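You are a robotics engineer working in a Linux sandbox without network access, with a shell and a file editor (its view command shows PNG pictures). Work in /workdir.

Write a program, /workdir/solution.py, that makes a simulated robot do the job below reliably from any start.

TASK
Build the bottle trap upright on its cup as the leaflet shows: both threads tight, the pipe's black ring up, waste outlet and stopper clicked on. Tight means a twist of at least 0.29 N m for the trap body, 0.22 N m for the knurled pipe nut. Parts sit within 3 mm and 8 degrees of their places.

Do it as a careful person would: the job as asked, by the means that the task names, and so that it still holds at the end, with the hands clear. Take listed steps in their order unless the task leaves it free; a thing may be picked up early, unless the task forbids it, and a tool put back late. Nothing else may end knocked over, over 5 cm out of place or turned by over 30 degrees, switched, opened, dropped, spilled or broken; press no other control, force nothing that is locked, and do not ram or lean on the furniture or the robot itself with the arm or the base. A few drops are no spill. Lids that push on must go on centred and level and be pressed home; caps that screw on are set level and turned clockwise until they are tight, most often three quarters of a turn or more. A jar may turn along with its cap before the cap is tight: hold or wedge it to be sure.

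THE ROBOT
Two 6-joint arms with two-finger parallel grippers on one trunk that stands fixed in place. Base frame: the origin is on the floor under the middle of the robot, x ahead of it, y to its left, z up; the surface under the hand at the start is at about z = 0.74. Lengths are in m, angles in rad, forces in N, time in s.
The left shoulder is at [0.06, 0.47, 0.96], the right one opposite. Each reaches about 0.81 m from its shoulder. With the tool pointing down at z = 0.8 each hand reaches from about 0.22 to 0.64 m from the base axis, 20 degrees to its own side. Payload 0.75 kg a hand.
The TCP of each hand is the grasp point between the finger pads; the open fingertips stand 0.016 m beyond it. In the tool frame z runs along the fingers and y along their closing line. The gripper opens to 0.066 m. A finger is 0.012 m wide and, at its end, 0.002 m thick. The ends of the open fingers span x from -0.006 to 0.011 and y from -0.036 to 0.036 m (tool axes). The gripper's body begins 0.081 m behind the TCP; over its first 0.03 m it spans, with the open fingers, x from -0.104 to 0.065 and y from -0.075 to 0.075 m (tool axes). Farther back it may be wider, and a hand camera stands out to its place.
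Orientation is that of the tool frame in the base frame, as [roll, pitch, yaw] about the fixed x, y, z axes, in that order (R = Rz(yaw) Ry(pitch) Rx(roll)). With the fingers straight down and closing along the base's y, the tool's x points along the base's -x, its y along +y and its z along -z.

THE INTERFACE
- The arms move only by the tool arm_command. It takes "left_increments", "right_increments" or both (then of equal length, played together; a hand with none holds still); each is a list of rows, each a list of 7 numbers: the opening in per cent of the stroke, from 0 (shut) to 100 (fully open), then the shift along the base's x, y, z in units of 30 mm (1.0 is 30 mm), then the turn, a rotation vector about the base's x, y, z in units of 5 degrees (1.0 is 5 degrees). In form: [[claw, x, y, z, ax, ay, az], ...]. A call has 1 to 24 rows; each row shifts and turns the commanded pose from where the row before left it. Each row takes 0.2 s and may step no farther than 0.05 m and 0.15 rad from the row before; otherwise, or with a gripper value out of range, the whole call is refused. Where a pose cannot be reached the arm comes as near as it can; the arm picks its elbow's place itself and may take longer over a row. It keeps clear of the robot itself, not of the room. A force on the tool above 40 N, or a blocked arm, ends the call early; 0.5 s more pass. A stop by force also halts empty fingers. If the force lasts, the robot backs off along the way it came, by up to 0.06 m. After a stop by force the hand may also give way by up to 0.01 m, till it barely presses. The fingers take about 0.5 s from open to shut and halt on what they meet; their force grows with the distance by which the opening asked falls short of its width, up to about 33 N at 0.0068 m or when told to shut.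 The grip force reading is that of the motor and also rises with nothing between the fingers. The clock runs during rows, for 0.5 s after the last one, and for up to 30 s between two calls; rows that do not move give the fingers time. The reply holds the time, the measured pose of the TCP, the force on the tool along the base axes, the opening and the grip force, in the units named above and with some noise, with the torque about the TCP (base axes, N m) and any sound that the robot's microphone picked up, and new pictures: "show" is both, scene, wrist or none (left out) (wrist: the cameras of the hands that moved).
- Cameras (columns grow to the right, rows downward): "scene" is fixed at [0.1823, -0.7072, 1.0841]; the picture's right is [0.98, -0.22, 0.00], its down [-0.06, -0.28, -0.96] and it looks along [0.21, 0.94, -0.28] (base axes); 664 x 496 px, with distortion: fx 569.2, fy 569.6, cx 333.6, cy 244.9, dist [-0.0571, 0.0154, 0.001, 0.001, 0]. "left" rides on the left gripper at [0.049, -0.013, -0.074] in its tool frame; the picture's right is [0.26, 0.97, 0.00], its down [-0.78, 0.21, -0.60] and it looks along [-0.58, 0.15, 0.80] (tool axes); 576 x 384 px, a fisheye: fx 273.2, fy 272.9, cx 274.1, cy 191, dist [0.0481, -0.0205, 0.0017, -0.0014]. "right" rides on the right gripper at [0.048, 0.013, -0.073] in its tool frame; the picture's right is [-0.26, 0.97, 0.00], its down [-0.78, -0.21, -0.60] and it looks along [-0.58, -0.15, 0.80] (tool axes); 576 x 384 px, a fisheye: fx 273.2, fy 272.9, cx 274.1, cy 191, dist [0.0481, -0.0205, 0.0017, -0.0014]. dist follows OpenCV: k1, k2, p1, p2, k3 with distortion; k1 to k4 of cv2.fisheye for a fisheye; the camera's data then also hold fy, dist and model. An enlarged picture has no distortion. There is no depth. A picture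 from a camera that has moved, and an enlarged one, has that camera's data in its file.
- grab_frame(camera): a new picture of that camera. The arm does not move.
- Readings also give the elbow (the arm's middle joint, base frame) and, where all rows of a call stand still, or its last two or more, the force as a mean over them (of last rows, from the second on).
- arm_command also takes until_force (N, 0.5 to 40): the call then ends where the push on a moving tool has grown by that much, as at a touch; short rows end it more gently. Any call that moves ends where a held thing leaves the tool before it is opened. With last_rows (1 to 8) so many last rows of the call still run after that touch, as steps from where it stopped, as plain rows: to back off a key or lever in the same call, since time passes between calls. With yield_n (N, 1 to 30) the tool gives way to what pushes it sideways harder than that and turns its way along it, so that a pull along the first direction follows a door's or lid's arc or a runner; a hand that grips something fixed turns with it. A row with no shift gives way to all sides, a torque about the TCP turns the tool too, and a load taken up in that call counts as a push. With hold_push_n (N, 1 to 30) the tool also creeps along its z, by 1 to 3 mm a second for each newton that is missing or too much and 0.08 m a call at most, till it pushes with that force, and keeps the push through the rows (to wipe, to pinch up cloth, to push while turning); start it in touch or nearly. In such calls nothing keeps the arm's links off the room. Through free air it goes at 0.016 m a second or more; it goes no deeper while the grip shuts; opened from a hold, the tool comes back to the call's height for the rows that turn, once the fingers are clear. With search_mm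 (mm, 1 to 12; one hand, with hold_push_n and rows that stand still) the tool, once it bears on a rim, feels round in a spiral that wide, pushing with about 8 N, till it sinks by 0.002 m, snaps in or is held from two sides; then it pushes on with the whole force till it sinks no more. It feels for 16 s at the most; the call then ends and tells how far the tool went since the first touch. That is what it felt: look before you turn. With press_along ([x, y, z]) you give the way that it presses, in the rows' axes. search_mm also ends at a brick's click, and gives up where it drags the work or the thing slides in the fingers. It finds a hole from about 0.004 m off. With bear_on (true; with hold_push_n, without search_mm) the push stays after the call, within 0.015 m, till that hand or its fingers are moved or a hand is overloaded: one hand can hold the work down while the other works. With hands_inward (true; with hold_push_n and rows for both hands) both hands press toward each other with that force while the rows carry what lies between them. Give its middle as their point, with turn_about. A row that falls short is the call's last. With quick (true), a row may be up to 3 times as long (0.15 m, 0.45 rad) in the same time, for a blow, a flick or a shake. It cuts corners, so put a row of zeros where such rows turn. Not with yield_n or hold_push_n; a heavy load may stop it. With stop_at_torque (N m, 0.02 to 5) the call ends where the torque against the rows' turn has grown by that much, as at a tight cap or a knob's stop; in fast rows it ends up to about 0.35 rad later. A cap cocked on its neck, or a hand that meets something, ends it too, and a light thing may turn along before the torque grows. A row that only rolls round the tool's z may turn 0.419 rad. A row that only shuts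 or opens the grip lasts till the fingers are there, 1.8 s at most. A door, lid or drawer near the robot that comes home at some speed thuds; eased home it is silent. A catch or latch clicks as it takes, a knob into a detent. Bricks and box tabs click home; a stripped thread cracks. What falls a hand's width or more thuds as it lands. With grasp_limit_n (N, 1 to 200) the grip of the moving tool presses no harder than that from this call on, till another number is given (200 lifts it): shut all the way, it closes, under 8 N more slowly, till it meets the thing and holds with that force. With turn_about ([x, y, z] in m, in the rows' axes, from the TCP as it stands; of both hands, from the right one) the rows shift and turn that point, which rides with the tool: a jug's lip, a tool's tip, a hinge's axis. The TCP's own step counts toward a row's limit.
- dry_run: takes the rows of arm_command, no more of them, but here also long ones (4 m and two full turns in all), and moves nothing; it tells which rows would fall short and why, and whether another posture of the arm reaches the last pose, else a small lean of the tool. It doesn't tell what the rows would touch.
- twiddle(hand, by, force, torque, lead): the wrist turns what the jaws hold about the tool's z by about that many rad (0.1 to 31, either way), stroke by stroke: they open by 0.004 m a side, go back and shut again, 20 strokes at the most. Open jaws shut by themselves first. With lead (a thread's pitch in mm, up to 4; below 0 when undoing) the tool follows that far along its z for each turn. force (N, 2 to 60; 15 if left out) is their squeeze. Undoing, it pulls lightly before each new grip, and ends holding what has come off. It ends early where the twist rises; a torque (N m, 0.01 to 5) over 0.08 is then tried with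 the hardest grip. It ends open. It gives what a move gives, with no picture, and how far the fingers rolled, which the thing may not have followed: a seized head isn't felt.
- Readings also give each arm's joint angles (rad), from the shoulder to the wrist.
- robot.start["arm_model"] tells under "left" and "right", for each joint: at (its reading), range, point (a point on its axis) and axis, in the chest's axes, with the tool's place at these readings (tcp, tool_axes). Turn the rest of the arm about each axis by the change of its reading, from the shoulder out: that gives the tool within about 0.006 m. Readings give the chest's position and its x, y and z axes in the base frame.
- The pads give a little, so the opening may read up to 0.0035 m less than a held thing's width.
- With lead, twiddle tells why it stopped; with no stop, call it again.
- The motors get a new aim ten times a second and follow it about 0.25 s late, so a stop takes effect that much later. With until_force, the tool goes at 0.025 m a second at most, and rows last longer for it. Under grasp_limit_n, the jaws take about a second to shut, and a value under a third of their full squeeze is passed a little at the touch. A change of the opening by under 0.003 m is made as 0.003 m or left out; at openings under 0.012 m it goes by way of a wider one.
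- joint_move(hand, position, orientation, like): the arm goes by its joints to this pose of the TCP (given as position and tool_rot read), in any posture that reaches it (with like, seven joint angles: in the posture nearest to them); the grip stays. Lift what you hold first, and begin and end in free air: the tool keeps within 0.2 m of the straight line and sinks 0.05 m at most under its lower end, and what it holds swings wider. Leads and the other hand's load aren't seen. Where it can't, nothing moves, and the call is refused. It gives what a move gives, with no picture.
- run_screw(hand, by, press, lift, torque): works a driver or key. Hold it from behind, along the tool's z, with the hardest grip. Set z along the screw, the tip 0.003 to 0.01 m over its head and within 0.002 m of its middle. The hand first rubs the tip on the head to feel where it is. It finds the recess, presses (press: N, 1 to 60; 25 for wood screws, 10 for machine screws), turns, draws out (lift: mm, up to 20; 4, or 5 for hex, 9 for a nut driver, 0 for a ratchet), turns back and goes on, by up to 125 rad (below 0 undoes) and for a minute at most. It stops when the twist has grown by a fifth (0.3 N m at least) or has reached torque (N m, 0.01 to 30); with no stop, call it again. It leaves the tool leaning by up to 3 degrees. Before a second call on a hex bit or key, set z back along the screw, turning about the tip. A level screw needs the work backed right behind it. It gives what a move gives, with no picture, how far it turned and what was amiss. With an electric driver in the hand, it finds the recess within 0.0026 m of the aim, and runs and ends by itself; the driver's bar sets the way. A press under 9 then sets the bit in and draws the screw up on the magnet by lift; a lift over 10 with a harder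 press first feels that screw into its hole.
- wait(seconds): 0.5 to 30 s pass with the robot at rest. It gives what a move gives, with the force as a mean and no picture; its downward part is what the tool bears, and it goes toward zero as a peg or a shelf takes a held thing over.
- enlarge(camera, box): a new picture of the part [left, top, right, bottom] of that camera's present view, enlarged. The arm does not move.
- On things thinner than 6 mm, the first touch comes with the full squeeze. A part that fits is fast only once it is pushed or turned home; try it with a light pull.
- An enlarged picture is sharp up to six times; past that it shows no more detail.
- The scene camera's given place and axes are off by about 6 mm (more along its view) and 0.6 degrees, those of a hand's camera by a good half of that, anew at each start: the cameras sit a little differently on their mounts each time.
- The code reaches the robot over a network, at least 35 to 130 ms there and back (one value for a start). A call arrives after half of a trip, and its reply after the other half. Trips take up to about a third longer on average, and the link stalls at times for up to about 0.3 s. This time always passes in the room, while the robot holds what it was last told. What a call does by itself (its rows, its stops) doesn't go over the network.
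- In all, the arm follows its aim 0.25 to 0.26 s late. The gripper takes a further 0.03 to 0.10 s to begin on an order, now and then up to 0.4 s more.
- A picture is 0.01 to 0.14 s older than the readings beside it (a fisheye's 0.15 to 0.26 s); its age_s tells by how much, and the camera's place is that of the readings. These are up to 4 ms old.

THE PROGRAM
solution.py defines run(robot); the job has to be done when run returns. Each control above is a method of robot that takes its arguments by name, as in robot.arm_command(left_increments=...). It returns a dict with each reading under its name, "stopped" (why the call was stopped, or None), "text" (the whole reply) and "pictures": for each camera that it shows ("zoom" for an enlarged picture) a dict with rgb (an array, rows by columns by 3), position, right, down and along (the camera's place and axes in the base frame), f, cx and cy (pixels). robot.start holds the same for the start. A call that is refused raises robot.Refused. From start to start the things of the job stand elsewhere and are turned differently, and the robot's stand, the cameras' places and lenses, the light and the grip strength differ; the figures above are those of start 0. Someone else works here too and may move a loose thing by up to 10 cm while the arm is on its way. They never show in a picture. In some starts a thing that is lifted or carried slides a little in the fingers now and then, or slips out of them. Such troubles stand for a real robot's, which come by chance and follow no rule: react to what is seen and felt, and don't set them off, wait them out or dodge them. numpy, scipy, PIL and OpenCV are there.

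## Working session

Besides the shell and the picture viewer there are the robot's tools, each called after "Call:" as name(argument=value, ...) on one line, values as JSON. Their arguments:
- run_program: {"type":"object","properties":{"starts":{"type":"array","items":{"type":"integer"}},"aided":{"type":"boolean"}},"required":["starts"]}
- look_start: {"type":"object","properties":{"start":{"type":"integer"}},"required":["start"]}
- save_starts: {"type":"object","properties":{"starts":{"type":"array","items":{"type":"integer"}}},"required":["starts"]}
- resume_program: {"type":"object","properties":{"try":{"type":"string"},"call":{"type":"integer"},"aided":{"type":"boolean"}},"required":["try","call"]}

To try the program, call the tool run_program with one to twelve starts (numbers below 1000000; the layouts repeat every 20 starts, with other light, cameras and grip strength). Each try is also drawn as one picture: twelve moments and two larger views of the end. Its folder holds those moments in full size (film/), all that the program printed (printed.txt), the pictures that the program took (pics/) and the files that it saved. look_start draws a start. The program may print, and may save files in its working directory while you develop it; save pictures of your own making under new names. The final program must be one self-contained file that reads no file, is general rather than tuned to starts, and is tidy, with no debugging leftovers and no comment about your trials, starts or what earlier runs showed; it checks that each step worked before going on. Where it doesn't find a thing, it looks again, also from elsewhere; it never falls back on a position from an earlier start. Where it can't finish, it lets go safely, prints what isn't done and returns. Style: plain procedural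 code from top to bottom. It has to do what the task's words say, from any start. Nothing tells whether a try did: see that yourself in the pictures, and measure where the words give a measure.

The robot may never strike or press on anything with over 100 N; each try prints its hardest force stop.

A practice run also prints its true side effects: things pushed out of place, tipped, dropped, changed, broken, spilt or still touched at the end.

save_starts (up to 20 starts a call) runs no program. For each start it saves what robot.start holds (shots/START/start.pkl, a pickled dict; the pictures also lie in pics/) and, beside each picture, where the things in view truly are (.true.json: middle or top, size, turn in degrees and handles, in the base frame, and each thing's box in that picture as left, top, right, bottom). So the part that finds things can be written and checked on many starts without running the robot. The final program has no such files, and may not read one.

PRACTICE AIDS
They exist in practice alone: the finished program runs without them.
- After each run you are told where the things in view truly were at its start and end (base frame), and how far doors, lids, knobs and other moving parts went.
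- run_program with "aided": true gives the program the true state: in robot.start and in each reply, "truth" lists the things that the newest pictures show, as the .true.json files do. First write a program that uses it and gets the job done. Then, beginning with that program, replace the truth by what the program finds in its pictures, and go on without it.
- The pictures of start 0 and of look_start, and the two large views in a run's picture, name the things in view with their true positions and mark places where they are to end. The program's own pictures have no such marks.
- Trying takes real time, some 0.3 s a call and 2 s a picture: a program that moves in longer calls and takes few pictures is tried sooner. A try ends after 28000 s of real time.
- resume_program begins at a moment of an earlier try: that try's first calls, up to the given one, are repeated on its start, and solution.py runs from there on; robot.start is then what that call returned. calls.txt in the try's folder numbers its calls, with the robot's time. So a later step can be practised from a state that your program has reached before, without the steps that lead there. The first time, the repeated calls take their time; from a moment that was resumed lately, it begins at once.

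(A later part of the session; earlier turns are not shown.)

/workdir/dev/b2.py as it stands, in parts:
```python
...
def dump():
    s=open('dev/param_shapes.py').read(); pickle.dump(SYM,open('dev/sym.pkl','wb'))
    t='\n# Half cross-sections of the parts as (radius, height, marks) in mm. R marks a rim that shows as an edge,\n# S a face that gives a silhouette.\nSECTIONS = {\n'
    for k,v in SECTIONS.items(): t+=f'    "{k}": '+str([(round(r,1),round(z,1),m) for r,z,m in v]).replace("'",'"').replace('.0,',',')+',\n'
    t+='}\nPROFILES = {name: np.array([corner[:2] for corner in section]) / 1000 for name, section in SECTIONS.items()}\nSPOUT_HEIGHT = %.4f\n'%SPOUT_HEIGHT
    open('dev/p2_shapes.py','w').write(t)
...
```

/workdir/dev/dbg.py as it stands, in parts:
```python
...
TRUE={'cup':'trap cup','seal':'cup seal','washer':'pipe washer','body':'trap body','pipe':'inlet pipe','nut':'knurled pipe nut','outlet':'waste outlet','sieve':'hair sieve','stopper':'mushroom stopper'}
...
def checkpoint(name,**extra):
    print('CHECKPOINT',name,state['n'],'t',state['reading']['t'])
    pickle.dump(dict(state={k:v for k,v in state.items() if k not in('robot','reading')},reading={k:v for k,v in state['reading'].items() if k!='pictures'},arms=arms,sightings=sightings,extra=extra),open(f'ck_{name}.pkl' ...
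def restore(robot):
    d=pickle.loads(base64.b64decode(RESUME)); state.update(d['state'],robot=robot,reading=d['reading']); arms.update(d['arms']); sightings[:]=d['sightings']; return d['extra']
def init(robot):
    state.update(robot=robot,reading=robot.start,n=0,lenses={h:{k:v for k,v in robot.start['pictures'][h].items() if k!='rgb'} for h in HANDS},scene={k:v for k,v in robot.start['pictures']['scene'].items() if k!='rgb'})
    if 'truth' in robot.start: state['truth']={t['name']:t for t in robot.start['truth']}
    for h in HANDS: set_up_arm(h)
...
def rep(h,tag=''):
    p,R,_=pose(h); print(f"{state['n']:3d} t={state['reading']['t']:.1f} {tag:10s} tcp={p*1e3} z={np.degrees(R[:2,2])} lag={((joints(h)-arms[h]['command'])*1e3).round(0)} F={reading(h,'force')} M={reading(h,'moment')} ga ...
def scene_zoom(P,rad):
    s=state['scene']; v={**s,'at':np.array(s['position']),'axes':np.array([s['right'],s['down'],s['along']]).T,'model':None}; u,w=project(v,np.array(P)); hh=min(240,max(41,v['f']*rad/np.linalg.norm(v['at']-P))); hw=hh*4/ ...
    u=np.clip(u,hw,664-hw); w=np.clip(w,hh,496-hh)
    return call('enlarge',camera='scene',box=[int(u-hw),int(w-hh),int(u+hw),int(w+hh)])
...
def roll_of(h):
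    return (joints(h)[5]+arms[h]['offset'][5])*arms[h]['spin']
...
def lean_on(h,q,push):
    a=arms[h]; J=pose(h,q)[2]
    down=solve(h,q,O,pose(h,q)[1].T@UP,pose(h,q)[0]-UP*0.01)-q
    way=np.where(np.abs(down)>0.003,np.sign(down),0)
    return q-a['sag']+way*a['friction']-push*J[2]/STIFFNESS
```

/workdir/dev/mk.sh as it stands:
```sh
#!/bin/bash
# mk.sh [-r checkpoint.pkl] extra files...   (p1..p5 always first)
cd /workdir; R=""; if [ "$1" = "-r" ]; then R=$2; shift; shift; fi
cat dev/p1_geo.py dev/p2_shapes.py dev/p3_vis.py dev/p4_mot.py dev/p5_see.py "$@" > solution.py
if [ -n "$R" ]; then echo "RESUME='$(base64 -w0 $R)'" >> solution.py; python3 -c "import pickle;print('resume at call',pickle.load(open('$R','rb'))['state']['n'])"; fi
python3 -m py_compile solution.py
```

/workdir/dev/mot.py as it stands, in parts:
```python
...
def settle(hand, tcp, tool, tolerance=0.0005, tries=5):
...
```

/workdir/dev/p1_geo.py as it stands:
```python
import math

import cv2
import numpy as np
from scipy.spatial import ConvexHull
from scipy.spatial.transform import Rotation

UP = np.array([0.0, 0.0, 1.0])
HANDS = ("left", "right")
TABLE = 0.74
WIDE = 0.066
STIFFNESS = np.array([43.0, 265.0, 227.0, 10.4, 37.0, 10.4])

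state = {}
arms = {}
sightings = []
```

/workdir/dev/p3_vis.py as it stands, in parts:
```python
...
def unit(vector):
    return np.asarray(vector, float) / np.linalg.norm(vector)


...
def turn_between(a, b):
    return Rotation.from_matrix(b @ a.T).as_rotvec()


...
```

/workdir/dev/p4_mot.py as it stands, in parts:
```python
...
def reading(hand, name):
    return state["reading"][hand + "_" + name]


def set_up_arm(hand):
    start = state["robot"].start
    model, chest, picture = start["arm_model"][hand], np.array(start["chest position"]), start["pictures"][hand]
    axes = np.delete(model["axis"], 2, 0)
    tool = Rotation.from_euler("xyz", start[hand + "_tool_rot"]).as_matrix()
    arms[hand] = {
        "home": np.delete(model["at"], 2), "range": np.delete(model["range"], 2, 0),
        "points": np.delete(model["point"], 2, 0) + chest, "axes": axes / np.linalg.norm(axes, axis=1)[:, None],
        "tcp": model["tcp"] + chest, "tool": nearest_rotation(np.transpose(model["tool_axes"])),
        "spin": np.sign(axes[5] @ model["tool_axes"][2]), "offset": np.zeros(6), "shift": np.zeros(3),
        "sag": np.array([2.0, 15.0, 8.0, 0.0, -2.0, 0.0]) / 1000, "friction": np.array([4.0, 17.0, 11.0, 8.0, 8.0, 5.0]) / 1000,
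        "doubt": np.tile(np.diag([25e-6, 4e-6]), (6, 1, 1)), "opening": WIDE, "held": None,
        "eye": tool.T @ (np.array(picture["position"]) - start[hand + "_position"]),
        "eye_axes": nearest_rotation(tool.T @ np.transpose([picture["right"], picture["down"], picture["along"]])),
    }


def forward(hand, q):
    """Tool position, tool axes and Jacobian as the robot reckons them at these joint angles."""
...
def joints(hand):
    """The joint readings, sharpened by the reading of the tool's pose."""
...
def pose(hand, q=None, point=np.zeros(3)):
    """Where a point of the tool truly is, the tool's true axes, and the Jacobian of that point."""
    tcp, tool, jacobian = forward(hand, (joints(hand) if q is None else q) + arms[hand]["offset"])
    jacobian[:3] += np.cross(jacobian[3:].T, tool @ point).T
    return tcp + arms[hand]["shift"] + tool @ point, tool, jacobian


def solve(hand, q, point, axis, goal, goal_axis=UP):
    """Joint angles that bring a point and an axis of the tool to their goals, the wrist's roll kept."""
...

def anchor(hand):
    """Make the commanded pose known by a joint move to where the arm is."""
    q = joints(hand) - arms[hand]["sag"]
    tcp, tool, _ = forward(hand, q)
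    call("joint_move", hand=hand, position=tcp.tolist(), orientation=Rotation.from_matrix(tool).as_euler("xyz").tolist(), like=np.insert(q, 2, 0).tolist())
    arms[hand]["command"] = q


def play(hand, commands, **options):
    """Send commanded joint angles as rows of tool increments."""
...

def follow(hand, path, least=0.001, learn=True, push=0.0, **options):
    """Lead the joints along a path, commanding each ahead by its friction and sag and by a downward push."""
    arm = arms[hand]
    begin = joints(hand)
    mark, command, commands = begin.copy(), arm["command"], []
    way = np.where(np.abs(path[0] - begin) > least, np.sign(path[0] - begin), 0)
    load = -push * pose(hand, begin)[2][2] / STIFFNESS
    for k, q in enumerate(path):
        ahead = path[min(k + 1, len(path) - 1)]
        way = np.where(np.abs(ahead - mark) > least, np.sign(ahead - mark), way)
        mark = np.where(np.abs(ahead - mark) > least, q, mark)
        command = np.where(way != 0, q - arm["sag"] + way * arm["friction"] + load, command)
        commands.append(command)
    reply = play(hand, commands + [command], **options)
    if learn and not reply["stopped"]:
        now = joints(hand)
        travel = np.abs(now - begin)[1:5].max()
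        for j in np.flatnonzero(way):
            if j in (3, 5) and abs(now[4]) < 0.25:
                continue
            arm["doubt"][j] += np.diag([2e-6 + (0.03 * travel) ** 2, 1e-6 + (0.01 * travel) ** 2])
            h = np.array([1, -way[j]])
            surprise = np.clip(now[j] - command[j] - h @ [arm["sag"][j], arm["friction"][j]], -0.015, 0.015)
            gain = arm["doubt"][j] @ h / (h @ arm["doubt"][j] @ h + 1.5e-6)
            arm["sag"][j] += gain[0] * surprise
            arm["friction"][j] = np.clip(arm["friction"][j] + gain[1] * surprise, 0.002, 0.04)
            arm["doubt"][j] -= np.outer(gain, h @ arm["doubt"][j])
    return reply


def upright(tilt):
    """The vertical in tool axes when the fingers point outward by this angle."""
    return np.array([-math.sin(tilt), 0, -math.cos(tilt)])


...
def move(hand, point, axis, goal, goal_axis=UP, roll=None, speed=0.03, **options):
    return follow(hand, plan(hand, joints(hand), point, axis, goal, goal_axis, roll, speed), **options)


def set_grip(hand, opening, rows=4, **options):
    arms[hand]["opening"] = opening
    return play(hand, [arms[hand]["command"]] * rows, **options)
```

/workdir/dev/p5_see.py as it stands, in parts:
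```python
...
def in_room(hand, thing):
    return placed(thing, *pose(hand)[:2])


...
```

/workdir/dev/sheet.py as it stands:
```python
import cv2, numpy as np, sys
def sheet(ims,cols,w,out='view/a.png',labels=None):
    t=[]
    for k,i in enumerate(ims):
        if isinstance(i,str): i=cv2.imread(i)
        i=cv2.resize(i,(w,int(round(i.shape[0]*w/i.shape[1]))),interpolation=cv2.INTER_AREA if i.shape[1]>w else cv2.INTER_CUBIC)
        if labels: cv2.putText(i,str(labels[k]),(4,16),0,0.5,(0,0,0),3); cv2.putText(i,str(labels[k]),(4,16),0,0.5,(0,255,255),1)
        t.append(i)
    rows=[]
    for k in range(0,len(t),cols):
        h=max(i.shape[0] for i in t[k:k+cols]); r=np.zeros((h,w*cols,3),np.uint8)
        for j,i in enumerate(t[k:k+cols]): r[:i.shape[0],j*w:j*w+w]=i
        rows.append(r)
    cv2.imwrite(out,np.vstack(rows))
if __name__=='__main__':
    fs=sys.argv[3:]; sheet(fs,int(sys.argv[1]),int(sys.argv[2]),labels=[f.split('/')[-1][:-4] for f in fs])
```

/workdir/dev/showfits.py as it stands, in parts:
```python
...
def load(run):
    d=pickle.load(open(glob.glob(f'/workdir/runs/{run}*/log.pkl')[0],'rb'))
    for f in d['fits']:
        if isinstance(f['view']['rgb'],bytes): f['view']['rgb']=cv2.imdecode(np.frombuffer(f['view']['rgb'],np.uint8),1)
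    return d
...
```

```bash
cd /workdir; cat > dev/e12.py <<'E'
def main(robot):
    init(robot); data=[]
    for h in HANDS:
        anchor(h); a=arms[h]; s=1 if h=='left' else -1; sh=a['points'][0]
        for r,z,tilt,roll in ((0.3,0.92,0,0),(0.42,0.9,0,1.5),(0.55,0.9,0,0),(0.5,1.0,0,-2.5),(0.66,0.95,0.7,0),(0.5,0.9,0.6,0),(0.7,0.92,1.2,0),(0.38,1.02,0.4,0)):
            move(h,O,upright(tilt if roll==0 else 0),np.array([sh[0]+r*math.cos(0.25),sh[1]+s*r*math.sin(0.25),z]),roll=roll,speed=0.05)
            for way in (1,-1,1,-1):
                w=way*np.array([1,1,-1,1,1,1]); q=joints(h); u=np.arange(1,7)/6; u=u*u*(3-2*u)
                follow(h,[q+w*0.02*k for k in u]); data.append(dict(h=h,q=joints(h),q0=q,way=w,cmd=a['command'],goal=q+w*0.02,F=reading(h,'force'),M=reading(h,'moment')))
        move(h,O,upright(0),np.array([0.33,s*0.4,1.0]),roll=0,speed=0.05)
    pickle.dump(dict(data=data,arms=arms),open('lag.pkl','wb'))
E
dev/mk.sh dev/dbg.py dev/e12.py
```

```text
(no output)
```

Call:
run_program(starts=[0,3,7], aided=true)

```text
start 0: the program ran to its end; ended at 209 s after 88 calls; force stops 0; side effects: none; picture: runs/015_start0/film.png
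truly, at the start (base frame, m): trap cup middle [0.449, 0.11, 0.77], turned -66.0 degrees; cup seal middle [0.343, 0.283, 0.755], turned -103.0 degrees; inlet pipe middle [0.486, -0.089, 0.795], turned -78.0 degrees; pipe washer middle [0.409, 0.35, 0.756], turned -103.0 degrees; hair sieve middle [0.403, -0.108, 0.762], turned -78.0 degrees; trap body middle [0.51, 0.297, 0.783], turned -103.0 degrees; knurled pipe nut middle [0.32, -0.126, 0.755], turned -78.0 degrees; waste outlet middle [0.46, -0.182, 0.765], turned -78.0 degrees; mushroom stopper middle [0.368, -0.203, 0.755], turned -78.0 degrees; brown waste tray middle [0.407, -0.148, 0.745], turned -78.0 degrees; brown trap tray middle [0.434, 0.303, 0.746], turned -103.0 degrees; bottle trap leaflet middle [0.741, 0.095, 0.873], turned -85.0 degrees
truly, at the end (base frame, m): trap cup middle [0.449, 0.11, 0.77], turned -66.0 degrees; cup seal middle [0.343, 0.283, 0.755], turned -103.0 degrees; inlet pipe middle [0.486, -0.089, 0.795], turned -78.0 degrees; pipe washer middle [0.409, 0.35, 0.756], turned -103.0 degrees; hair sieve middle [0.403, -0.108, 0.762], turned -78.0 degrees; trap body middle [0.51, 0.297, 0.783], turned -103.0 degrees; knurled pipe nut middle [0.32, -0.126, 0.755], turned -78.0 degrees; waste outlet middle [0.46, -0.182, 0.765], turned -78.0 degrees; mushroom stopper middle [0.368, -0.203, 0.755], turned -78.0 degrees; brown trap tray middle [0.434, 0.303, 0.746], turned -103.0 degrees; brown waste tray middle [0.407, -0.148, 0.745], turned -78.0 degrees

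start 3: the program ran to its end; ended at 206 s after 88 calls; force stops 0; side effects: none; picture: runs/015_start3/film.png
truly, at the start (base frame, m): trap cup middle [0.379, 0.116, 0.77], turned -109.0 degrees; cup seal middle [0.289, 0.32, 0.755], turned -95.0 degrees; inlet pipe middle [0.465, -0.056, 0.795], turned -90.0 degrees; pipe washer middle [0.347, 0.395, 0.756], turned -95.0 degrees; hair sieve middle [0.38, -0.056, 0.762], turned -90.0 degrees; trap body middle [0.453, 0.356, 0.783], turned -95.0 degrees; knurled pipe nut middle [0.295, -0.056, 0.755], turned -90.0 degrees; waste outlet middle [0.419, -0.141, 0.765], turned -90.0 degrees; mushroom stopper middle [0.324, -0.141, 0.755], turned -90.0 degrees; brown waste tray middle [0.375, -0.096, 0.745], turned -90.0 degrees; brown trap tray middle [0.378, 0.352, 0.746], turned -95.0 degrees; bottle trap leaflet middle [0.655, 0.131, 0.873], turned -94.0 degrees
truly, at the end (base frame, m): trap cup middle [0.379, 0.116, 0.77], turned -109.0 degrees; cup seal middle [0.289, 0.32, 0.755], turned -95.0 degrees; inlet pipe middle [0.465, -0.056, 0.795], turned -90.0 degrees; pipe washer middle [0.347, 0.395, 0.756], turned -95.0 degrees; hair sieve middle [0.38, -0.056, 0.762], turned -90.0 degrees; trap body middle [0.453, 0.356, 0.783], turned -95.0 degrees; knurled pipe nut middle [0.295, -0.056, 0.755], turned -90.0 degrees; waste outlet middle [0.419, -0.141, 0.765], turned -90.0 degrees; mushroom stopper middle [0.324, -0.141, 0.755], turned -90.0 degrees; brown trap tray middle [0.378, 0.352, 0.746], turned -95.0 degrees; brown waste tray middle [0.375, -0.096, 0.745], turned -90.0 degrees

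start 7: the program ran to its end; ended at 216 s after 88 calls; force stops 0; side effects: none; picture: runs/015_start7/film.png
truly, at the start (base frame, m): trap cup middle [0.458, 0.254, 0.77], turned -92.0 degrees; cup seal middle [0.346, 0.41, 0.755], turned -91.0 degrees; inlet pipe middle [0.5, 0.055, 0.795], turned -80.0 degrees; pipe washer middle [0.398, 0.488, 0.756], turned -91.0 degrees; hair sieve middle [0.416, 0.04, 0.762], turned -80.0 degrees; trap body middle [0.507, 0.456, 0.783], turned -91.0 degrees; knurled pipe nut middle [0.333, 0.025, 0.755], turned -80.0 degrees; waste outlet middle [0.471, -0.037, 0.765], turned -80.0 degrees; mushroom stopper middle [0.377, -0.054, 0.755], turned -80.0 degrees; brown waste tray middle [0.418, -0.001, 0.745], turned -80.0 degrees; brown trap tray middle [0.431, 0.448, 0.746], turned -91.0 degrees; bottle trap leaflet middle [0.688, 0.265, 0.873], turned -90.0 degrees
truly, at the end (base frame, m): trap cup middle [0.458, 0.254, 0.77], turned -92.0 degrees; cup seal middle [0.346, 0.41, 0.755], turned -91.0 degrees; inlet pipe middle [0.5, 0.055, 0.795], turned -80.0 degrees; pipe washer middle [0.398, 0.488, 0.756], turned -91.0 degrees; hair sieve middle [0.416, 0.04, 0.762], turned -80.0 degrees; trap body middle [0.507, 0.456, 0.783], turned -91.0 degrees; knurled pipe nut middle [0.333, 0.025, 0.755], turned -80.0 degrees; waste outlet middle [0.471, -0.037, 0.765], turned -80.0 degrees; mushroom stopper middle [0.377, -0.054, 0.755], turned -80.0 degrees; brown trap tray middle [0.431, 0.448, 0.746], turned -91.0 degrees; bottle trap leaflet middle [0.688, 0.265, 0.873], turned -90.0 degrees
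```

```bash
cd /workdir; ls runs; python3 - <<'E'
import pickle,glob,numpy as np
np.set_printoptions(precision=1, suppress=True, linewidth=220)
for f in sorted(glob.glob('runs/*/lag.pkl')):
    d=pickle.load(open(f,'rb'))['data']; print(f)
    for i in range(0,len(d),4):
        l=np.array([(x['q']-x['cmd'])*x['way'][0]**0 for x in d[i:i+4]])*1e3; w=d[i]['way']
        print(d[i]['h'][0],d[i]['q'].round(1),'sag',l.mean(0),'fr',-(l[0]+l[2]-l[1]-l[3])/4*w,'err',np.abs(np.array([x['q']-x['goal'] for x in d[i+2:i+4]])).max(0)*1e3)
E
```

```text
002_start0
003_start0
004_start0
005_start3
006_start0
007_start0
008_start0
009_start0
010_start0
011_start0
012_start0
013_start0
014_start0
015_start0
015_start3
015_start7
runs/015_start0/lag.pkl
l [-0.2 -0.1  2.1  0.   1.1  0. ] sag [ 2.   9.9  6.7 -2.8  3.2  3.3] fr [ 1.5 10.5  9.   5.4  5.8 -0.7] err [0.3 1.4 1.4 3.8 3.1 5.2]
l [-0.2  0.3  1.7  0.   1.1 -1.5] sag [ 1.1 16.1  9.3 -1.8 -1.9  0.7] fr [ 3.2 13.6  9.4  3.6  4.6  1.3] err [3.5 4.8 5.5 1.1 3.6 8.7]
l [-0.2  0.8  0.9  0.   1.5  0. ] sag [ 0.5 21.2  9.5 -0.9  2.3 -1.2] fr [ 2.4 18.3  9.3  3.   5.1  1.1] err [0.6 5.9 5.9 2.9 9.3 1.3]
l [-0.2  0.5  1.   0.   1.6  2.5] sag [-1.3 12.9 20.   3.4 -5.3 -2.5] fr [ 2.5 14.   6.1  3.7  2.   0.2] err [2.2 3.1 3.8 1.8 1.1 2.7]
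l [-0.2  0.7  1.   0.   0.7  0. ] sag [ 0.2 18.1 18.1 -1.7  1.  -0.2] fr [ 2.  14.7  3.9  3.9  1.1 -2.5] err [ 2.3  8.8 15.7  4.5  5.6  6.5]
l [-0.2  0.3  1.9  0.   0.4  0. ] sag [-1.2 14.7 11.8  2.9  2.  -6.3] fr [ 3.4 13.5  8.7  1.8  5.4  2.4] err [ 1.6  3.   5.1  7.   7.4 11.3]
l [-0.2  0.8  1.3  0.  -0.1  0.1] sag [-0.3 18.9 14.  -3.8  6.4  0. ] fr [  3.2  17.    6.7 -13.6   2.2  11.7] err [ 1.3  2.4  5.7 38.2  5.9 33.8]
l [-0.2 -0.2  1.9  0.   1.   0. ] sag [ 3.5  8.  14.  -2.1 -0.2  1.1] fr [ 2.7 10.4  8.5  4.3  4.2 -0.3] err [1.1 3.3 1.2 2.3 6.5 3.8]
r [-0.2 -0.1  2.1  0.   1.1  0. ] sag [-0.3  8.9 11.1  1.4 -1.9 -1.4] fr [ 3.6 10.4  9.1  2.8  5.8 -0.1] err [2.2 7.8 6.5 1.6 2.2 2.6]
r [-0.2  0.3  1.7  0.   1.2  1.5] sag [ 1.5 15.3  9.8 -1.5 -1.2  0.5] fr [ 1.8 12.7  9.2  3.1  6.5  0.8] err [2.7 4.  3.9 7.7 3.7 4.8]
r [-0.2  0.8  0.9  0.   1.5  0. ] sag [ 0.7 18.9 17.1 -0.8 -4.4  0.6] fr [ 3.2 17.8 10.8  2.8  5.7  4.9] err [ 1.4  5.3 10.5  3.6  8.1  1.4]
r [-0.2  0.5  1.   0.   1.6 -2.5] sag [ 1.9 15.  16.   0.1 -3.5  1.8] fr [ 2.  14.9  9.3  2.5  6.   0.8] err [2.8 1.2 1.4 4.  3.7 5. ]
r [-0.2  0.7  1.   0.   0.7  0. ] sag [ 2.  20.7 14.5 -3.3 -1.1  2.7] fr [ 2.  15.9  7.4  5.4  3.3 -2.4] err [0.2 2.2 8.7 5.  7.3 8.4]
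r [-0.2  0.3  1.9  0.   0.4  0. ] sag [ 1.4 14.7 12.2 -1.3 -0.1  1.6] fr [ 1.5 10.9  6.7  3.7  2.8 -4.8] err [ 1.3  1.2  3.1 14.3  4.9  7.2]
r [-0.2  0.8  1.3  0.1 -0.1 -0. ] sag [ 1.5 20.3 14.3  3.3 -0.5 -2.8] fr [  1.8  16.2   7.  -29.1   2.1  27.7] err [ 0.3  3.7  6.4 38.9  4.4 32.2]
r [-0.2 -0.2  1.9  0.   1.   0. ] sag [ 2.6  7.9 11.8 -0.8  0.7 -0.2] fr [ 1.2  9.7  7.9  4.1  2.1 -0.3] err [0.4 1.5 6.1 1.1 5.3 1.4]
runs/015_start3/lag.pkl
l [-0.2 -0.1  2.1  0.   1.1  0. ] sag [ 0.9 10.   9.   1.5 -0.5  0.7] fr [ 2.1 11.3  9.2  3.2  4.9  4.1] err [1.3 5.7 4.2 6.2 2.9 3.9]
l [-0.2  0.3  1.7  0.   1.2 -1.5] sag [ 1.8 17.8  6.9 -1.   0.8  1.2] fr [ 3.  13.8  7.4  3.7  4.6  2.7] err [2.6 2.9 3.1 1.5 2.9 3. ]
l [-0.2  0.8  0.9  0.   1.5  0. ] sag [ 2.2 25.7  5.8 -0.8  0.1  3.6] fr [ 3.1 18.1  9.1  2.7  5.4  5.6] err [2.5 3.  4.5 6.9 2.7 1.6]
l [-0.2  0.5  1.   0.   1.6  2.5] sag [ 0.4 17.4 12.6 -0.7 -2.5  0.4] fr [ 1.3 15.1  7.   4.6  4.3  1.4] err [ 3.7  7.  11.3  2.2  4.7  6.7]
l [-0.2  0.7  1.   0.   0.7  0. ] sag [ 0.5 22.9 13.8 -3.4 -1.2  2.6] fr [ 2.1 17.7  9.9  2.8  6.5  0.4] err [0.4 4.4 5.4 3.3 4.4 4.7]
l [-0.2  0.3  1.9  0.   0.4  0. ] sag [ 0.  17.9  7.4  2.8  3.  -4.4] fr [ 2.  13.7  8.1  1.8  4.1  1.3] err [ 1.9  2.1  1.8 14.7  1.5 16.4]
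l [-0.2  0.8  1.3  0.  -0.1  0. ] sag [ -0.2  28.6   1.1 -13.6   6.6  12.2] fr [  3.   18.    7.5 -10.8   2.1  11.3] err [ 3.4  1.9  3.7 45.5  1.6 49.6]
l [-0.2 -0.2  1.9  0.   1.   0. ] sag [ 0.6 14.5  7.  -1.9  1.5  0.6] fr [ 1.6 10.6  8.7  3.   4.4  2.3] err [0.8 3.7 1.8 1.3 5.3 1. ]
r [-0.2 -0.1  2.1  0.   1.1  0. ] sag [-0.8 10.3  7.4  0.6  1.2  0.3] fr [3.8 9.6 6.3 2.  2.6 1.9] err [1.9 1.5 0.5 1.  1.3 6.6]
r [-0.2  0.3  1.7  0.   1.1  1.5] sag [ 1.2 17.1  8.   0.3 -0.9  2.1] fr [ 2.3 13.3  6.7  4.3  3.   0.1] err [1.3 1.  4.5 3.  3.6 3.9]
r [-0.2  0.8  0.9  0.   1.5  0. ] sag [ 0.6 21.  13.6 -0.2 -3.6  3.5] fr [ 3.  17.3  8.4  1.9  5.4  2.7] err [ 0.6  8.2 14.4  3.7 10.5  0.6]
r [-0.2  0.5  1.   0.   1.6 -2.5] sag [-0.  17.6 15.6 -0.1 -5.1 -0.7] fr [ 1.4 15.2  7.6  6.9  5.  -0.8] err [1.6 5.1 7.9 1.7 8.2 5.2]
r [-0.2  0.7  1.   0.   0.7  0. ] sag [ 1.2 21.  17.8 -2.  -5.5  3.6] fr [ 1.2 15.5  5.3  9.5  2.4 -4.7] err [ 1.   1.4  1.5  1.5  2.4 11.5]
r [-0.2  0.3  1.9  0.   0.4  0. ] sag [ 3.  17.3  9.2 -6.1  0.7  8.8] fr [ 3.5 12.2  7.9 -0.4  7.5  2. ] err [1.3 2.  1.  9.3 2.8 5.4]
r [-0.2  0.8  1.3  0.1 -0.1 -0.1] sag [  1.8  25.1   9.6  30.6   1.  -30. ] fr [  2.7  18.3   9.3 -15.1   4.2  16.9] err [ 1.5  1.2  2.6 55.5  5.6 47.6]
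r [-0.2 -0.2  1.9  0.   1.   0. ] sag [ 1.2 12.1 10.8 -3.2 -1.6  2.8] fr [ 2.9 11.4  9.1  4.5  5.2  0.3] err [2.9 0.8 2.8 5.2 6.3 3.1]
runs/015_start7/lag.pkl
l [-0.2 -0.   2.1  0.   1.1  0. ] sag [ 2.8 11.5  6.4 -1.7  2.4  4.2] fr [3.3 7.6 6.7 3.7 3.2 3.4] err [1.2 4.3 2.  4.5 2.3 8.4]
l [-0.2  0.3  1.7  0.   1.1 -1.5] sag [ 1.1 14.8 10.4 -1.2 -1.3  1.7] fr [ 2.8 12.2  9.4  2.3  7.3  1.9] err [2.7 2.5 6.9 3.2 7.5 2.2]
l [-0.2  0.8  0.9  0.   1.5  0. ] sag [ 1.4 21.5  8.3 -1.6  1.6 -0.4] fr [ 2.2 12.8  1.4  3.7  0.2  3.3] err [0.6 4.7 4.3 4.1 4.6 1. ]
l [-0.2  0.5  1.   0.   1.6  2.5] sag [ 0.8 18.5 10.5  0.3  0.9  0.1] fr [ 1.3 15.7 10.5  3.7  8.   0.1] err [3.5 3.8 3.6 4.5 1.2 6.2]
l [-0.2  0.7  1.   0.   0.7  0. ] sag [ 0.2 18.7 19.5 -1.4 -2.4 -0.2] fr [ 1.6 16.6  7.9  4.7  3.4 -1.8] err [1.  3.3 6.  9.9 7.  5.5]
l [-0.2  0.3  1.9  0.   0.4  0. ] sag [ 0.6 16.9  9.6 -0.5  1.8  0.4] fr [ 3.1 11.6  6.9  5.8  4.8 -2.7] err [3.3 4.7 9.4 7.8 8.1 4.1]
l [-0.2  0.8  1.3  0.  -0.1  0. ] sag [  0.7  21.5  11.9  15.3   4.8 -17.4] fr [  3.1  16.2   6.5 -20.6   3.   18.3] err [ 0.5  3.2  3.4 61.   4.8 49.9]
l [-0.2 -0.2  1.9  0.   1.   0. ] sag [ 3.5  9.1  9.9 -0.3  4.3  2.6] fr [3.1 8.2 6.3 3.  4.  0.9] err [1.  5.  3.9 1.6 7.  0.8]
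r [-0.2 -0.1  2.1  0.   1.1  0. ] sag [ 1.1 10.6  9.  -2.4 -0.9  2. ] fr [ 2.5 10.3  6.9  3.   2.5 -0.7] err [3.7 2.2 2.8 2.8 3.6 2.6]
r [-0.2  0.3  1.7  0.   1.2  1.5] sag [-0.3 16.2  9.8  2.2 -3.  -1.9] fr [ 3.6 10.6  2.4  2.8 -0.8  3. ] err [2.  1.7 3.6 2.6 7.1 0.8]
r [-0.2  0.8  0.9  0.   1.5  0. ] sag [ 0.4 22.8  8.5  1.7 -1.3  2.9] fr [ 2.9 17.3  8.7  3.4  5.2  3. ] err [ 2.8  4.1  8.   1.9 12.   3.7]
r [-0.2  0.5  1.   0.   1.6 -2.5] sag [ 2.3 22.6  8.  -2.1 -0.1  2.8] fr [ 2.  14.4  4.1  4.9  2.2  0.6] err [4.  4.9 6.3 1.8 7.6 7.4]
r [-0.2  0.7  1.   0.   0.7  0. ] sag [ 0.8 24.7  8.1 -1.7  3.2  0.2] fr [ 2.9 16.6  5.3  4.6  1.9 -1.9] err [2.  3.9 2.8 1.  1.2 5.4]
r [-0.2  0.3  1.9  0.   0.4  0. ] sag [-0.1 19.9  7.4  3.   0.2 -2.5] fr [ 2.4 11.9  6.6  3.9  3.2 -2.2] err [1.3 2.3 2.5 1.  4.5 7.9]
r [-0.2  0.8  1.3 -0.  -0.1  0.1] sag [ -0.2  25.2   7.6 -25.4   4.5  22.6] fr [ 3.5 15.6  5.   3.2  2.6 -2.7] err [ 1.4  4.1  6.2 28.2  8.7 19.8]
r [-0.2 -0.2  1.9  0.   1.   0. ] sag [ 0.5 13.9  7.1  0.5  2.1 -1.7] fr [ 2.8 11.   7.4  3.   3.8  1.3] err [2.6 3.1 4.9 7.5 1.7 2.8]
```

```bash
cd /workdir
python3 - <<'E'
import pickle,glob,numpy as np
np.set_printoptions(precision=1, suppress=True, linewidth=220)
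D=[]
for f in sorted(glob.glob('runs/*/lag.pkl')):
    d=pickle.load(open(f,'rb'))['data']
    for i in range(0,len(d),4):
        l=np.array([(x['q']-x['cmd']) for x in d[i:i+4]])*1e3
        if abs(d[i]['q'][4])>0.3: D.append([l[2]-l[0],l[3]-l[1]])
        if 'start0' in f and i<20:
            for x in d[i:i+4]: print(x['way'][0],'lag',(x['q']-x['cmd'])*1e3,'moved',(x['q']-x['q0'])*1e3,'F',x['F'])
            print()
D=np.array(D); print('repeat sd',D.std(0)/2**.5,'mean',D.mean(0))
E
```

```text
1 lag [ 1.1 -1.2 16.4 -6.8 -1.3  3.3] moved [ 21.1  17.7 -20.1  14.   32.7  28.5] F [-3.1, -0.7, -1.2]
-1 lag [ 3.2 19.7 -1.6  1.5  8.1  1.2] moved [-25.3 -33.8  23.4 -29.6 -13.7 -24.9] F [3.6, 0.6, -0.2]
1 lag [-0.1 -0.1 15.1 -9.4 -3.9  4.7] moved [ 19.8  20.7 -21.4  16.2  17.2  25.2] F [-5.2, -1.1, -0.7]
-1 lag [ 3.7 21.2 -2.9  3.7 10.   4. ] moved [-20.3 -18.6  18.8 -17.3 -16.9 -22.2] F [4.4, 0.9, -0.3]

1 lag [-2.2 -0.  21.5 -5.7 -8.3 -2.1] moved [ 17.6  19.8 -19.9  16.7  20.4  19.2] F [-4.7, -0.3, 0.2]
-1 lag [ 6.1 27.7  1.8  2.4  3.   6.4] moved [-17.2 -13.4  19.6 -24.4 -22.2 -16.3] F [5.1, 1.5, -1.4]
1 lag [-2.   5.  16.  -5.2 -4.8  1. ] moved [ 19.6  24.8 -25.5  19.8  23.6  22.5] F [-4.0, -1.0, 0.4]
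-1 lag [ 2.5 31.6 -2.   1.3  2.4 -2.4] moved [-23.5 -16.7  17.  -21.1 -21.2 -28.7] F [5.6, 1.4, -0.3]

1 lag [-1.7 -0.3 21.5 -2.3 -7.4 -2.6] moved [ 18.7  17.5 -21.7  19.8  20.9  18.5] F [-4.5, -0.8, 0.6]
-1 lag [ 2.8 40.8 -2.   0.8 10.  -0.2] moved [-21.3  -7.3  14.7 -23.2 -10.7 -22.6] F [9.6, 2.6, -1.0]
1 lag [-2.1  6.3 16.  -5.6  1.7 -2.2] moved [ 19.4  25.9 -25.9  17.1  29.3  21. ] F [-7.5, -1.2, -1.3]
-1 lag [ 2.8 38.2  2.4  3.4  4.7  0. ] moved [-19.9 -23.5  25.4 -17.3 -26.8 -21.3] F [10.8, 2.4, 0.1]

1 lag [-3.3 -2.4 28.1  0.4 -6.4 -1.1] moved [ 19.6  22.9 -21.1  17.4  21.2  23.2] F [-7.7, -1.4, -2.4]
-1 lag [-0.  25.1 15.6  6.6 -3.4 -1.7] moved [-22.  -20.9  19.3 -21.1 -24.5 -23.4] F [8.7, 2.4, 2.3]
1 lag [-4.4  0.  24.2 -0.8 -8.2 -4.2] moved [ 19.2  22.7 -23.8  18.2  18.9  19.9] F [-5.5, -2.1, -1.0]
-1 lag [ 2.4 28.8 12.2  7.6 -3.3 -2.8] moved [-17.8 -16.9  17.2 -18.8 -20.1 -22.7] F [8.8, 1.9, 1.2]

1 lag [-1.4  4.4 17.6 -5.8  3.5  2.9] moved [ 22.4  21.4 -26.   12.1  26.1  31.5] F [-2.4, -0.3, -0.2]
-1 lag [ 3.5 37.4  5.8  0.   5.2 -1.7] moved [-19.  -13.7  16.2 -26.1 -19.8 -22.8] F [8.8, 2.5, -0.2]
1 lag [-2.1  2.3 26.2 -5.5 -3.6  1.8] moved [ 19.2  18.1 -12.7  18.7  15.4  26.1] F [-6.1, -1.2, -0.2]
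-1 lag [ 0.9 28.3 22.6  4.4 -1.  -3.7] moved [-22.3 -28.8  35.7 -15.5 -25.6 -26.5] F [8.6, 2.9, 0.2]

repeat sd [[1.2 2.4 3.8 2.6 3.6 3.1]
 [1.6 2.3 3.7 3.1 2.8 3.8]] mean [[-0.3  0.1 -0.5  0.1 -0.1 -0.9]
 [ 0.5  0.1 -0.2 -1.   0.1  0.7]]
```

```bash
cd /workdir; cat > dev/c1.py <<'E'
exec(open('/workdir/dev/lib.py').read()); exec(open('/workdir/dev/p4_mot.py').read())
X=[];Q=[];T=[]
for f in sorted(glob.glob('runs/*/lag.pkl')):
    D=pickle.load(open(f,'rb')); d=D['data']; arms.update(D['arms'])
    for i in range(0,len(d),4):
        if abs(d[i]['q'][4])<0.3: continue
        for k in (0,1):
            a,b=d[i+k],d[i+k+2]; dl=(b['q']-b['cmd'])-(a['q']-a['cmd']); p,R,J=forward(a['h'],a['q']); e=J@dl
            r=unit(np.r_[(p-arms[a['h']]['points'][0])[:2],0]); B=np.array([r,np.cross(UP,r),UP])
            tau=lambda x:forward(x['h'],x['q'])[2].T@np.r_[x['F'],x['M']]
            X.append(np.r_[B@e[:3],B@e[3:]]*1e3); Q.append(dl*1e3); T.append((tau(b)-tau(a))/STIFFNESS*1e3)
X,Q,T=map(np.array,(X,Q,T))
print('task sd (rad,tan,up mm; rot mrad)',X.std(0)/2**.5,'max',np.abs(X).max(0))
print('joint corr\n',np.corrcoef(Q.T))
print('torque-lag sd',T.std(0)/2**.5,'corr with lag',np.array([np.corrcoef(Q[:,j],T[:,j])[0,1] for j in range(6)]))
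E
python3 dev/c1.py
```

```text
task sd (rad,tan,up mm; rot mrad) [0.51 0.61 0.53 1.88 1.94 1.89] max [ 2.36  2.48  2.44  8.31 10.24  9.56]
joint corr
 [[ 1.   -0.06  0.08 -0.4  -0.1   0.62]
 [-0.06  1.   -0.85  0.05  0.56 -0.08]
 [ 0.08 -0.85  1.   -0.03 -0.82  0.12]
 [-0.4   0.05 -0.03  1.   -0.   -0.69]
 [-0.1   0.56 -0.82 -0.    1.   -0.06]
 [ 0.62 -0.08  0.12 -0.69 -0.06  1.  ]]
torque-lag sd [5.38 1.18 1.8  7.94 5.92 2.41] corr with lag [ 0.15  0.35 -0.11  0.14  0.04  0.04]
```

```bash
cd /workdir; cat > dev/c2.py <<'E'
exec(open('/workdir/dev/lib.py').read()); exec(open('/workdir/dev/p4_mot.py').read())
np.set_printoptions(precision=1)
rows=[]
for f in sorted(glob.glob('runs/*/lag.pkl')):
    D=pickle.load(open(f,'rb')); d=D['data']; arms.update(D['arms'])
    for h in HANDS:
        E=[]
        for x in d:
            if x['h']!=h: continue
            p,R,J=forward(h,x['q']); s=np.ones(6); s[1]=-J[2,1]/0.45
            model=s*(np.array([0,16.5,10.5,0,0,0])-x['way']*np.array([2.5,12.6,7.5,3.6,4.3,1.3]))/1e3
            pc,Rc,_=forward(h,x['cmd']+model)
            E.append(np.r_[p-pc,turn_between(Rc,R)]*1e3)
        E=np.array(E); rows.append(E)
        if 'start0' in f: print(h); print(E.T)
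rows=np.array(rows)
for lag in (1,2,4,8,16): print(lag,(rows[:,lag:]-rows[:,:-lag]).std((0,1)).round(2)/2**.5)
print('mean',rows.mean((0,1)),'sd',rows.std((0,1)))
E
python3 dev/c2.py
```

```text
left
[[ 0.2  0.7  0.9  0.9 -0.2  0.9  0.6  1.6  0.3 -0.4 -0.9 -0.1 -1.6 -1.3 -0.6 -0.2 -1.  -0.6 -1.7 -3.2 -1.3 -0.4 -0.5 -0.2 -0.6 -0.8 -1.9 -0.4 -1.5 -1.4 -1.   0.1]
 [-0.5  0.4  0.5 -0.2  0.2 -1.1  0.2  0.8 -0.6  0.3 -0.  -0.2 -0.8  0.3  0.3 -0.8 -0.7 -0.3 -0.4  0.2  0.3 -0.4  0.6  0.4  0.  -1.1  1.4 -0.7 -1.2 -1.2 -1.  -1.5]
 [ 1.5  1.1  1.6  1.   0.6  0.1 -0.  -0.5  1.7 -1.4 -0.2 -1.4  0.4 -0.2  0.3 -0.9  0.   2.2 -1.2  1.8  1.1  0.6  0.2  3.1  0.5  3.4 -0.3  4.   0.7  1.7  0.3  1.2]
 [ 3.4  1.9  6.3 -0.5  2.8  1.6  1.8  2.6 -0.2  1.2  0.6 -0.5 -4.2 -2.3 -2.2 -3.3 -1.8  5.6 -1.3  2.3  0.1  1.   0.2  3.5 -3.3 10.  -4.2  7.3  3.3  3.   0.6  2. ]
 [-1.5  0.2 -3.8  1.6 -3.6 -1.6 -0.8 -2.  -4.9  6.5  5.9  2.6  0.3 -3.  -2.7 -3.   5.9 -0.2  5.3  0.6  2.2 -0.5 -2.  -1.1  5.3  0.3  7.7  2.9 -1.4 -1.4 -0.5 -5.6]
 [-0.6 -1.8  0.9  1.6 -1.9  0.9  1.1 -4.7 -1.8 -2.2 -1.6 -1.6  0.9 -0.6 -0.9 -4.1  1.7 -3.9  1.7 -2.2 -1.1 -1.2 -1.9 -5.5  0.4 -5.9  6.4 -7.2 -1.8 -3.7 -0.9 -4.9]]
right
[[ 1.1  0.7 -0.9  0.3 -0.3  0.5  1.4  0.6 -1.4 -0.5 -0.4  0.2 -0.3 -1.  -0.1  0.4 -0.7 -0.  -0.4 -0.4 -0.1  0.  -0.4 -0.2 -1.  -0.2 -0.1  0.3 -1.  -0.2 -1.  -0.3]
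 [ 0.2 -0.  -0.4  0.5  0.7 -0.3  0.5  0.  -0.5  0.5  0.9  0.5  1.2 -0.   1.9  1.2  1.6  0.6  0.5  1.2  1.3 -0.1  1.1  0.5  1.1  1.4  0.9  1.2  2.1  0.3  1.   0.8]
 [ 0.3  0.1  1.   0.4 -0.2 -0.1  0.5  0.7 -1.4 -1.9 -0.6 -1.5  0.   0.4 -0.2 -0.2 -1.8  2.5 -0.2  2.5  0.1  3.4 -0.5  2.  -0.1  4.9 -0.7  4.6  0.4  2.3  1.7  2.3]
 [ 1.6 -0.2 -0.5  0.6  0.   2.4 -3.6 -6.1 -1.6 -0.7  1.9 -1.8  0.1  1.4  1.1 -3.5  1.8 -4.1 -2.6 -2.   3.1 -4.   3.7 -5.8  6.1 -6.4  4.5 -4.7  0.1 -3.1 -1.8 -2.6]
 [-4.2 -1.8 -7.1 -1.  -2.   1.2 -4.2 -1.5  2.7  0.5 -2.   3.3 -1.8  0.7 -2.7 -1.3  2.4 -4.1  3.7 -2.7  0.7 -4.9  1.5 -4.9  1.3 -4.4  2.7 -7.9 -0.8 -9.   0.5 -4.7]
 [-3.   3.  -2.2  3.7  0.5  2.9  2.7  0.5  2.1 -2.6  3.5 -2.9  1.6 -0.5 -1.3  0.6 -2.4  1.2 -1.   4.  -2.4  6.6 -3.9  3.1 -4.4  7.1 -3.   5.1  2.7  3.1  3.3  2.9]]
1 [0.5 0.7 1.5 3.4 3.1 3.5]
2 [0.6 0.6 0.8 2.3 2.4 2.1]
4 [0.6 0.6 1.  2.6 2.8 2.5]
8 [0.7 0.7 1.2 2.6 2.6 2.6]
16 [0.7 0.7 1.5 2.8 3.1 3.1]
mean [ 0.1  0.1  0.4  0.2 -0.5 -0.3] sd [0.8 0.8 1.4 3.  3.  3. ]
```

```bash
cd /workdir
python3 - <<'E'
import re
s=open('dev/p4_mot.py').read()
s=s.replace('''        "sag": np.array([2.0, 15.0, 8.0, 0.0, -2.0, 0.0]) / 1000, "friction": np.array([4.0, 17.0, 11.0, 8.0, 8.0, 5.0]) / 1000,
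        "doubt": np.tile(np.diag([25e-6, 4e-6]), (6, 1, 1)), "opening": WIDE, "held": None,
''','''        "lag": np.r_[SAG, FRICTION], "doubt": np.diag([3e-3] * 6 + [1e-3] * 6) ** 2, "opening": WIDE, "held": None,
''')
s=s.replace('''    q = joints(hand) - arms[hand]["sag"]
''','''    q = command_for(hand, joints(hand))
''')
a=s.index('def follow('); b=s.index('def upright(')
s=s[:a]+'''def follow(hand, path, learn=True, **options):
    """Lead the joints along a path, commanding each ahead by its sag and friction, and learn these from where they land."""
    arm, begin, commands = arms[hand], joints(hand), []
    mark, way = begin, np.zeros(6)
    for q, ahead in zip(path, path[1:] + path[-1:]):
        moving = np.abs(ahead - mark) > 0.001
        mark, way = np.where(moving, q, mark), np.where(moving, np.sign(ahead - mark), way)
        commands.append(command_for(hand, q, way))
    reply = play(hand, commands + commands[-1:], **options)
    now = joints(hand)
    moved = (way != 0) & (np.abs(now - begin) > 0.001)
    if learn and moved.any() and not reply["stopped"]:
        jacobian = forward(hand, now)[2] / SCATTER[:, None]
        scatter = np.linalg.inv(jacobian.T @ jacobian + np.eye(6) / 0.03 ** 2)
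        travel = np.abs(now - begin)[:5].max()
        arm["doubt"][:6, :6] += scatter * (0.05 + 4 * travel) + np.eye(6) * (0.006 * travel) ** 2
        arm["doubt"][6:, 6:] += np.eye(6) * (0.002 * travel) ** 2
        terms = lag_terms(hand, now, way)[moved]
        gain = arm["doubt"] @ terms.T @ np.linalg.inv(terms @ arm["doubt"] @ terms.T + scatter[moved][:, moved] + np.eye(moved.sum()) * 0.0007 ** 2)
        arm["lag"] += gain @ np.clip(now - path[-1], -0.02, 0.02)[moved]
        arm["doubt"] -= gain @ terms @ arm["doubt"]
    return reply


'''+s[b:]
s=s.replace('''def anchor(hand):''','''def lag_terms(hand, q, way):
    lever = np.ones(6)
    lever[1] = -forward(hand, q)[2][2, 1] / 0.45
    return np.hstack([np.diag(lever), np.diag(-way * lever)])


def command_for(hand, q, way=np.zeros(6)):
    """The command under which the joints, moving this way, come to rest at q."""
    return q - lag_terms(hand, q, way) @ arms[hand]["lag"]


def anchor(hand):''')
a=s.index('def set_grip(')
s=s[:a]+'''def settle(hand, point, axis, goal, goal_axis=UP, within=0.0007, within_height=0.001, tries=4):
    """Correct the place of a point of the tool until it is near enough; tells whether it is."""
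    for remaining in range(tries, -1, -1):
        error = goal - pose(hand, None, point)[0]
        if math.hypot(*error[:2]) < within and abs(error[2]) < within_height:
            return True
        if remaining:
            move(hand, point, axis, goal, goal_axis, speed=0.008)
    return False


def set_grip(hand, opening, rows=4, **options):
    arms[hand]["opening"] = opening
    return play(hand, [command_for(hand, joints(hand))] * rows, **options)
'''
open('dev/p4_mot.py','w').write(s)
s=open('dev/p1_geo.py').read()
s=s.replace('STIFFNESS = np.array([43.0, 265.0, 227.0, 10.4, 37.0, 10.4])\n','''STIFFNESS = np.array([43.0, 265.0, 227.0, 10.4, 37.0, 10.4])
SAG = np.array([0.0, 16.5, 10.5, 0.0, 0.0, 0.0]) / 1000
FRICTION = np.array([2.5, 12.6, 7.5, 3.6, 4.3, 1.5]) / 1000
SCATTER = np.array([0.00055] * 3 + [0.0022] * 3)
''')
open('dev/p1_geo.py','w').write(s)
s=open('dev/dbg.py').read()
s=s.replace("sightings[:]=d['sightings']; return d['extra']","""sightings[:]=d['sightings']
    for a in arms.values():
        if 'lag' not in a: a.update(lag=np.r_[SAG,FRICTION],doubt=np.diag([3e-3]*6+[1e-3]*6)**2)
    return d['extra']""")
s=s.replace("return q-a['sag']+way*a['friction']-push*J[2]/STIFFNESS","return command_for(h,q,way)-push*J[2]/STIFFNESS")
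open('dev/dbg.py','w').write(s)
E
cat > dev/e11.py <<'E'
def main(robot):
    ex=restore(robot); h='left'; cup,held=ex['cup'],ex['held']; a=arms[h]; P=np.array([0.0005,0,0.016])
    body={**in_room(h,held),'axis':UP}
    def show(tag):
        rep(h,tag); scene_zoom(cup['base']+UP*0.07,0.07); t=state['truth']
        print('    roll',round(np.degrees(roll_of(h)),1),[(n,t[TRUE[n]]['yaw'],t[TRUE[n]]['foot_top_z'][0],t[TRUE[n]]['tilt']) for n in ('cup','seal','body')],t['trap cup']['centre'],round(pose(h,None,P)[0][2]*1e3,2))
    def regrip():
        set_grip(h,WIDE); move(h,P,upright(0),body['base']+UP*0.072,speed=0.008)
        move(h,P,upright(0),body['base']+UP*0.072,roll=-2.9); rep(h,'back')
        move(h,P,upright(0),body['base']+UP*0.0655,speed=0.008); ok=settle(h,P,upright(0),body['base']+UP*0.0655); print('settled',ok,(pose(h,None,P)[0]-body['base'])*1e3)
        set_grip(h,0,5); show('gripped'); assert 0.037<reading(h,'finger_gap')<0.042
        return solve(h,joints(h),P,upright(0),pose(h,None,P)[0])
    for stroke in range(3):
        q=regrip(); c=lean_on(h,q,6)
        if stroke==0: checkpoint('regripped',cup=cup,body=body,q=q)
        for k in range(8):
            play(h,[c+np.r_[0,0,0,0,0,a['spin']*0.72*(k+j/6)] for j in range(1,7)]); show(f'turn {k}')
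        body['base']=np.r_[pose(h,None,P)[0][:2],body['base'][2]+pose(h,None,P)[0][2]-pose(h,q,P)[0][2]]
        checkpoint(f'stroke{stroke}',cup=cup,body=body)
E
dev/mk.sh -r runs/013_start0/ck_on.pkl dev/dbg.py dev/e11.py
```

```text
resume at call 68
```

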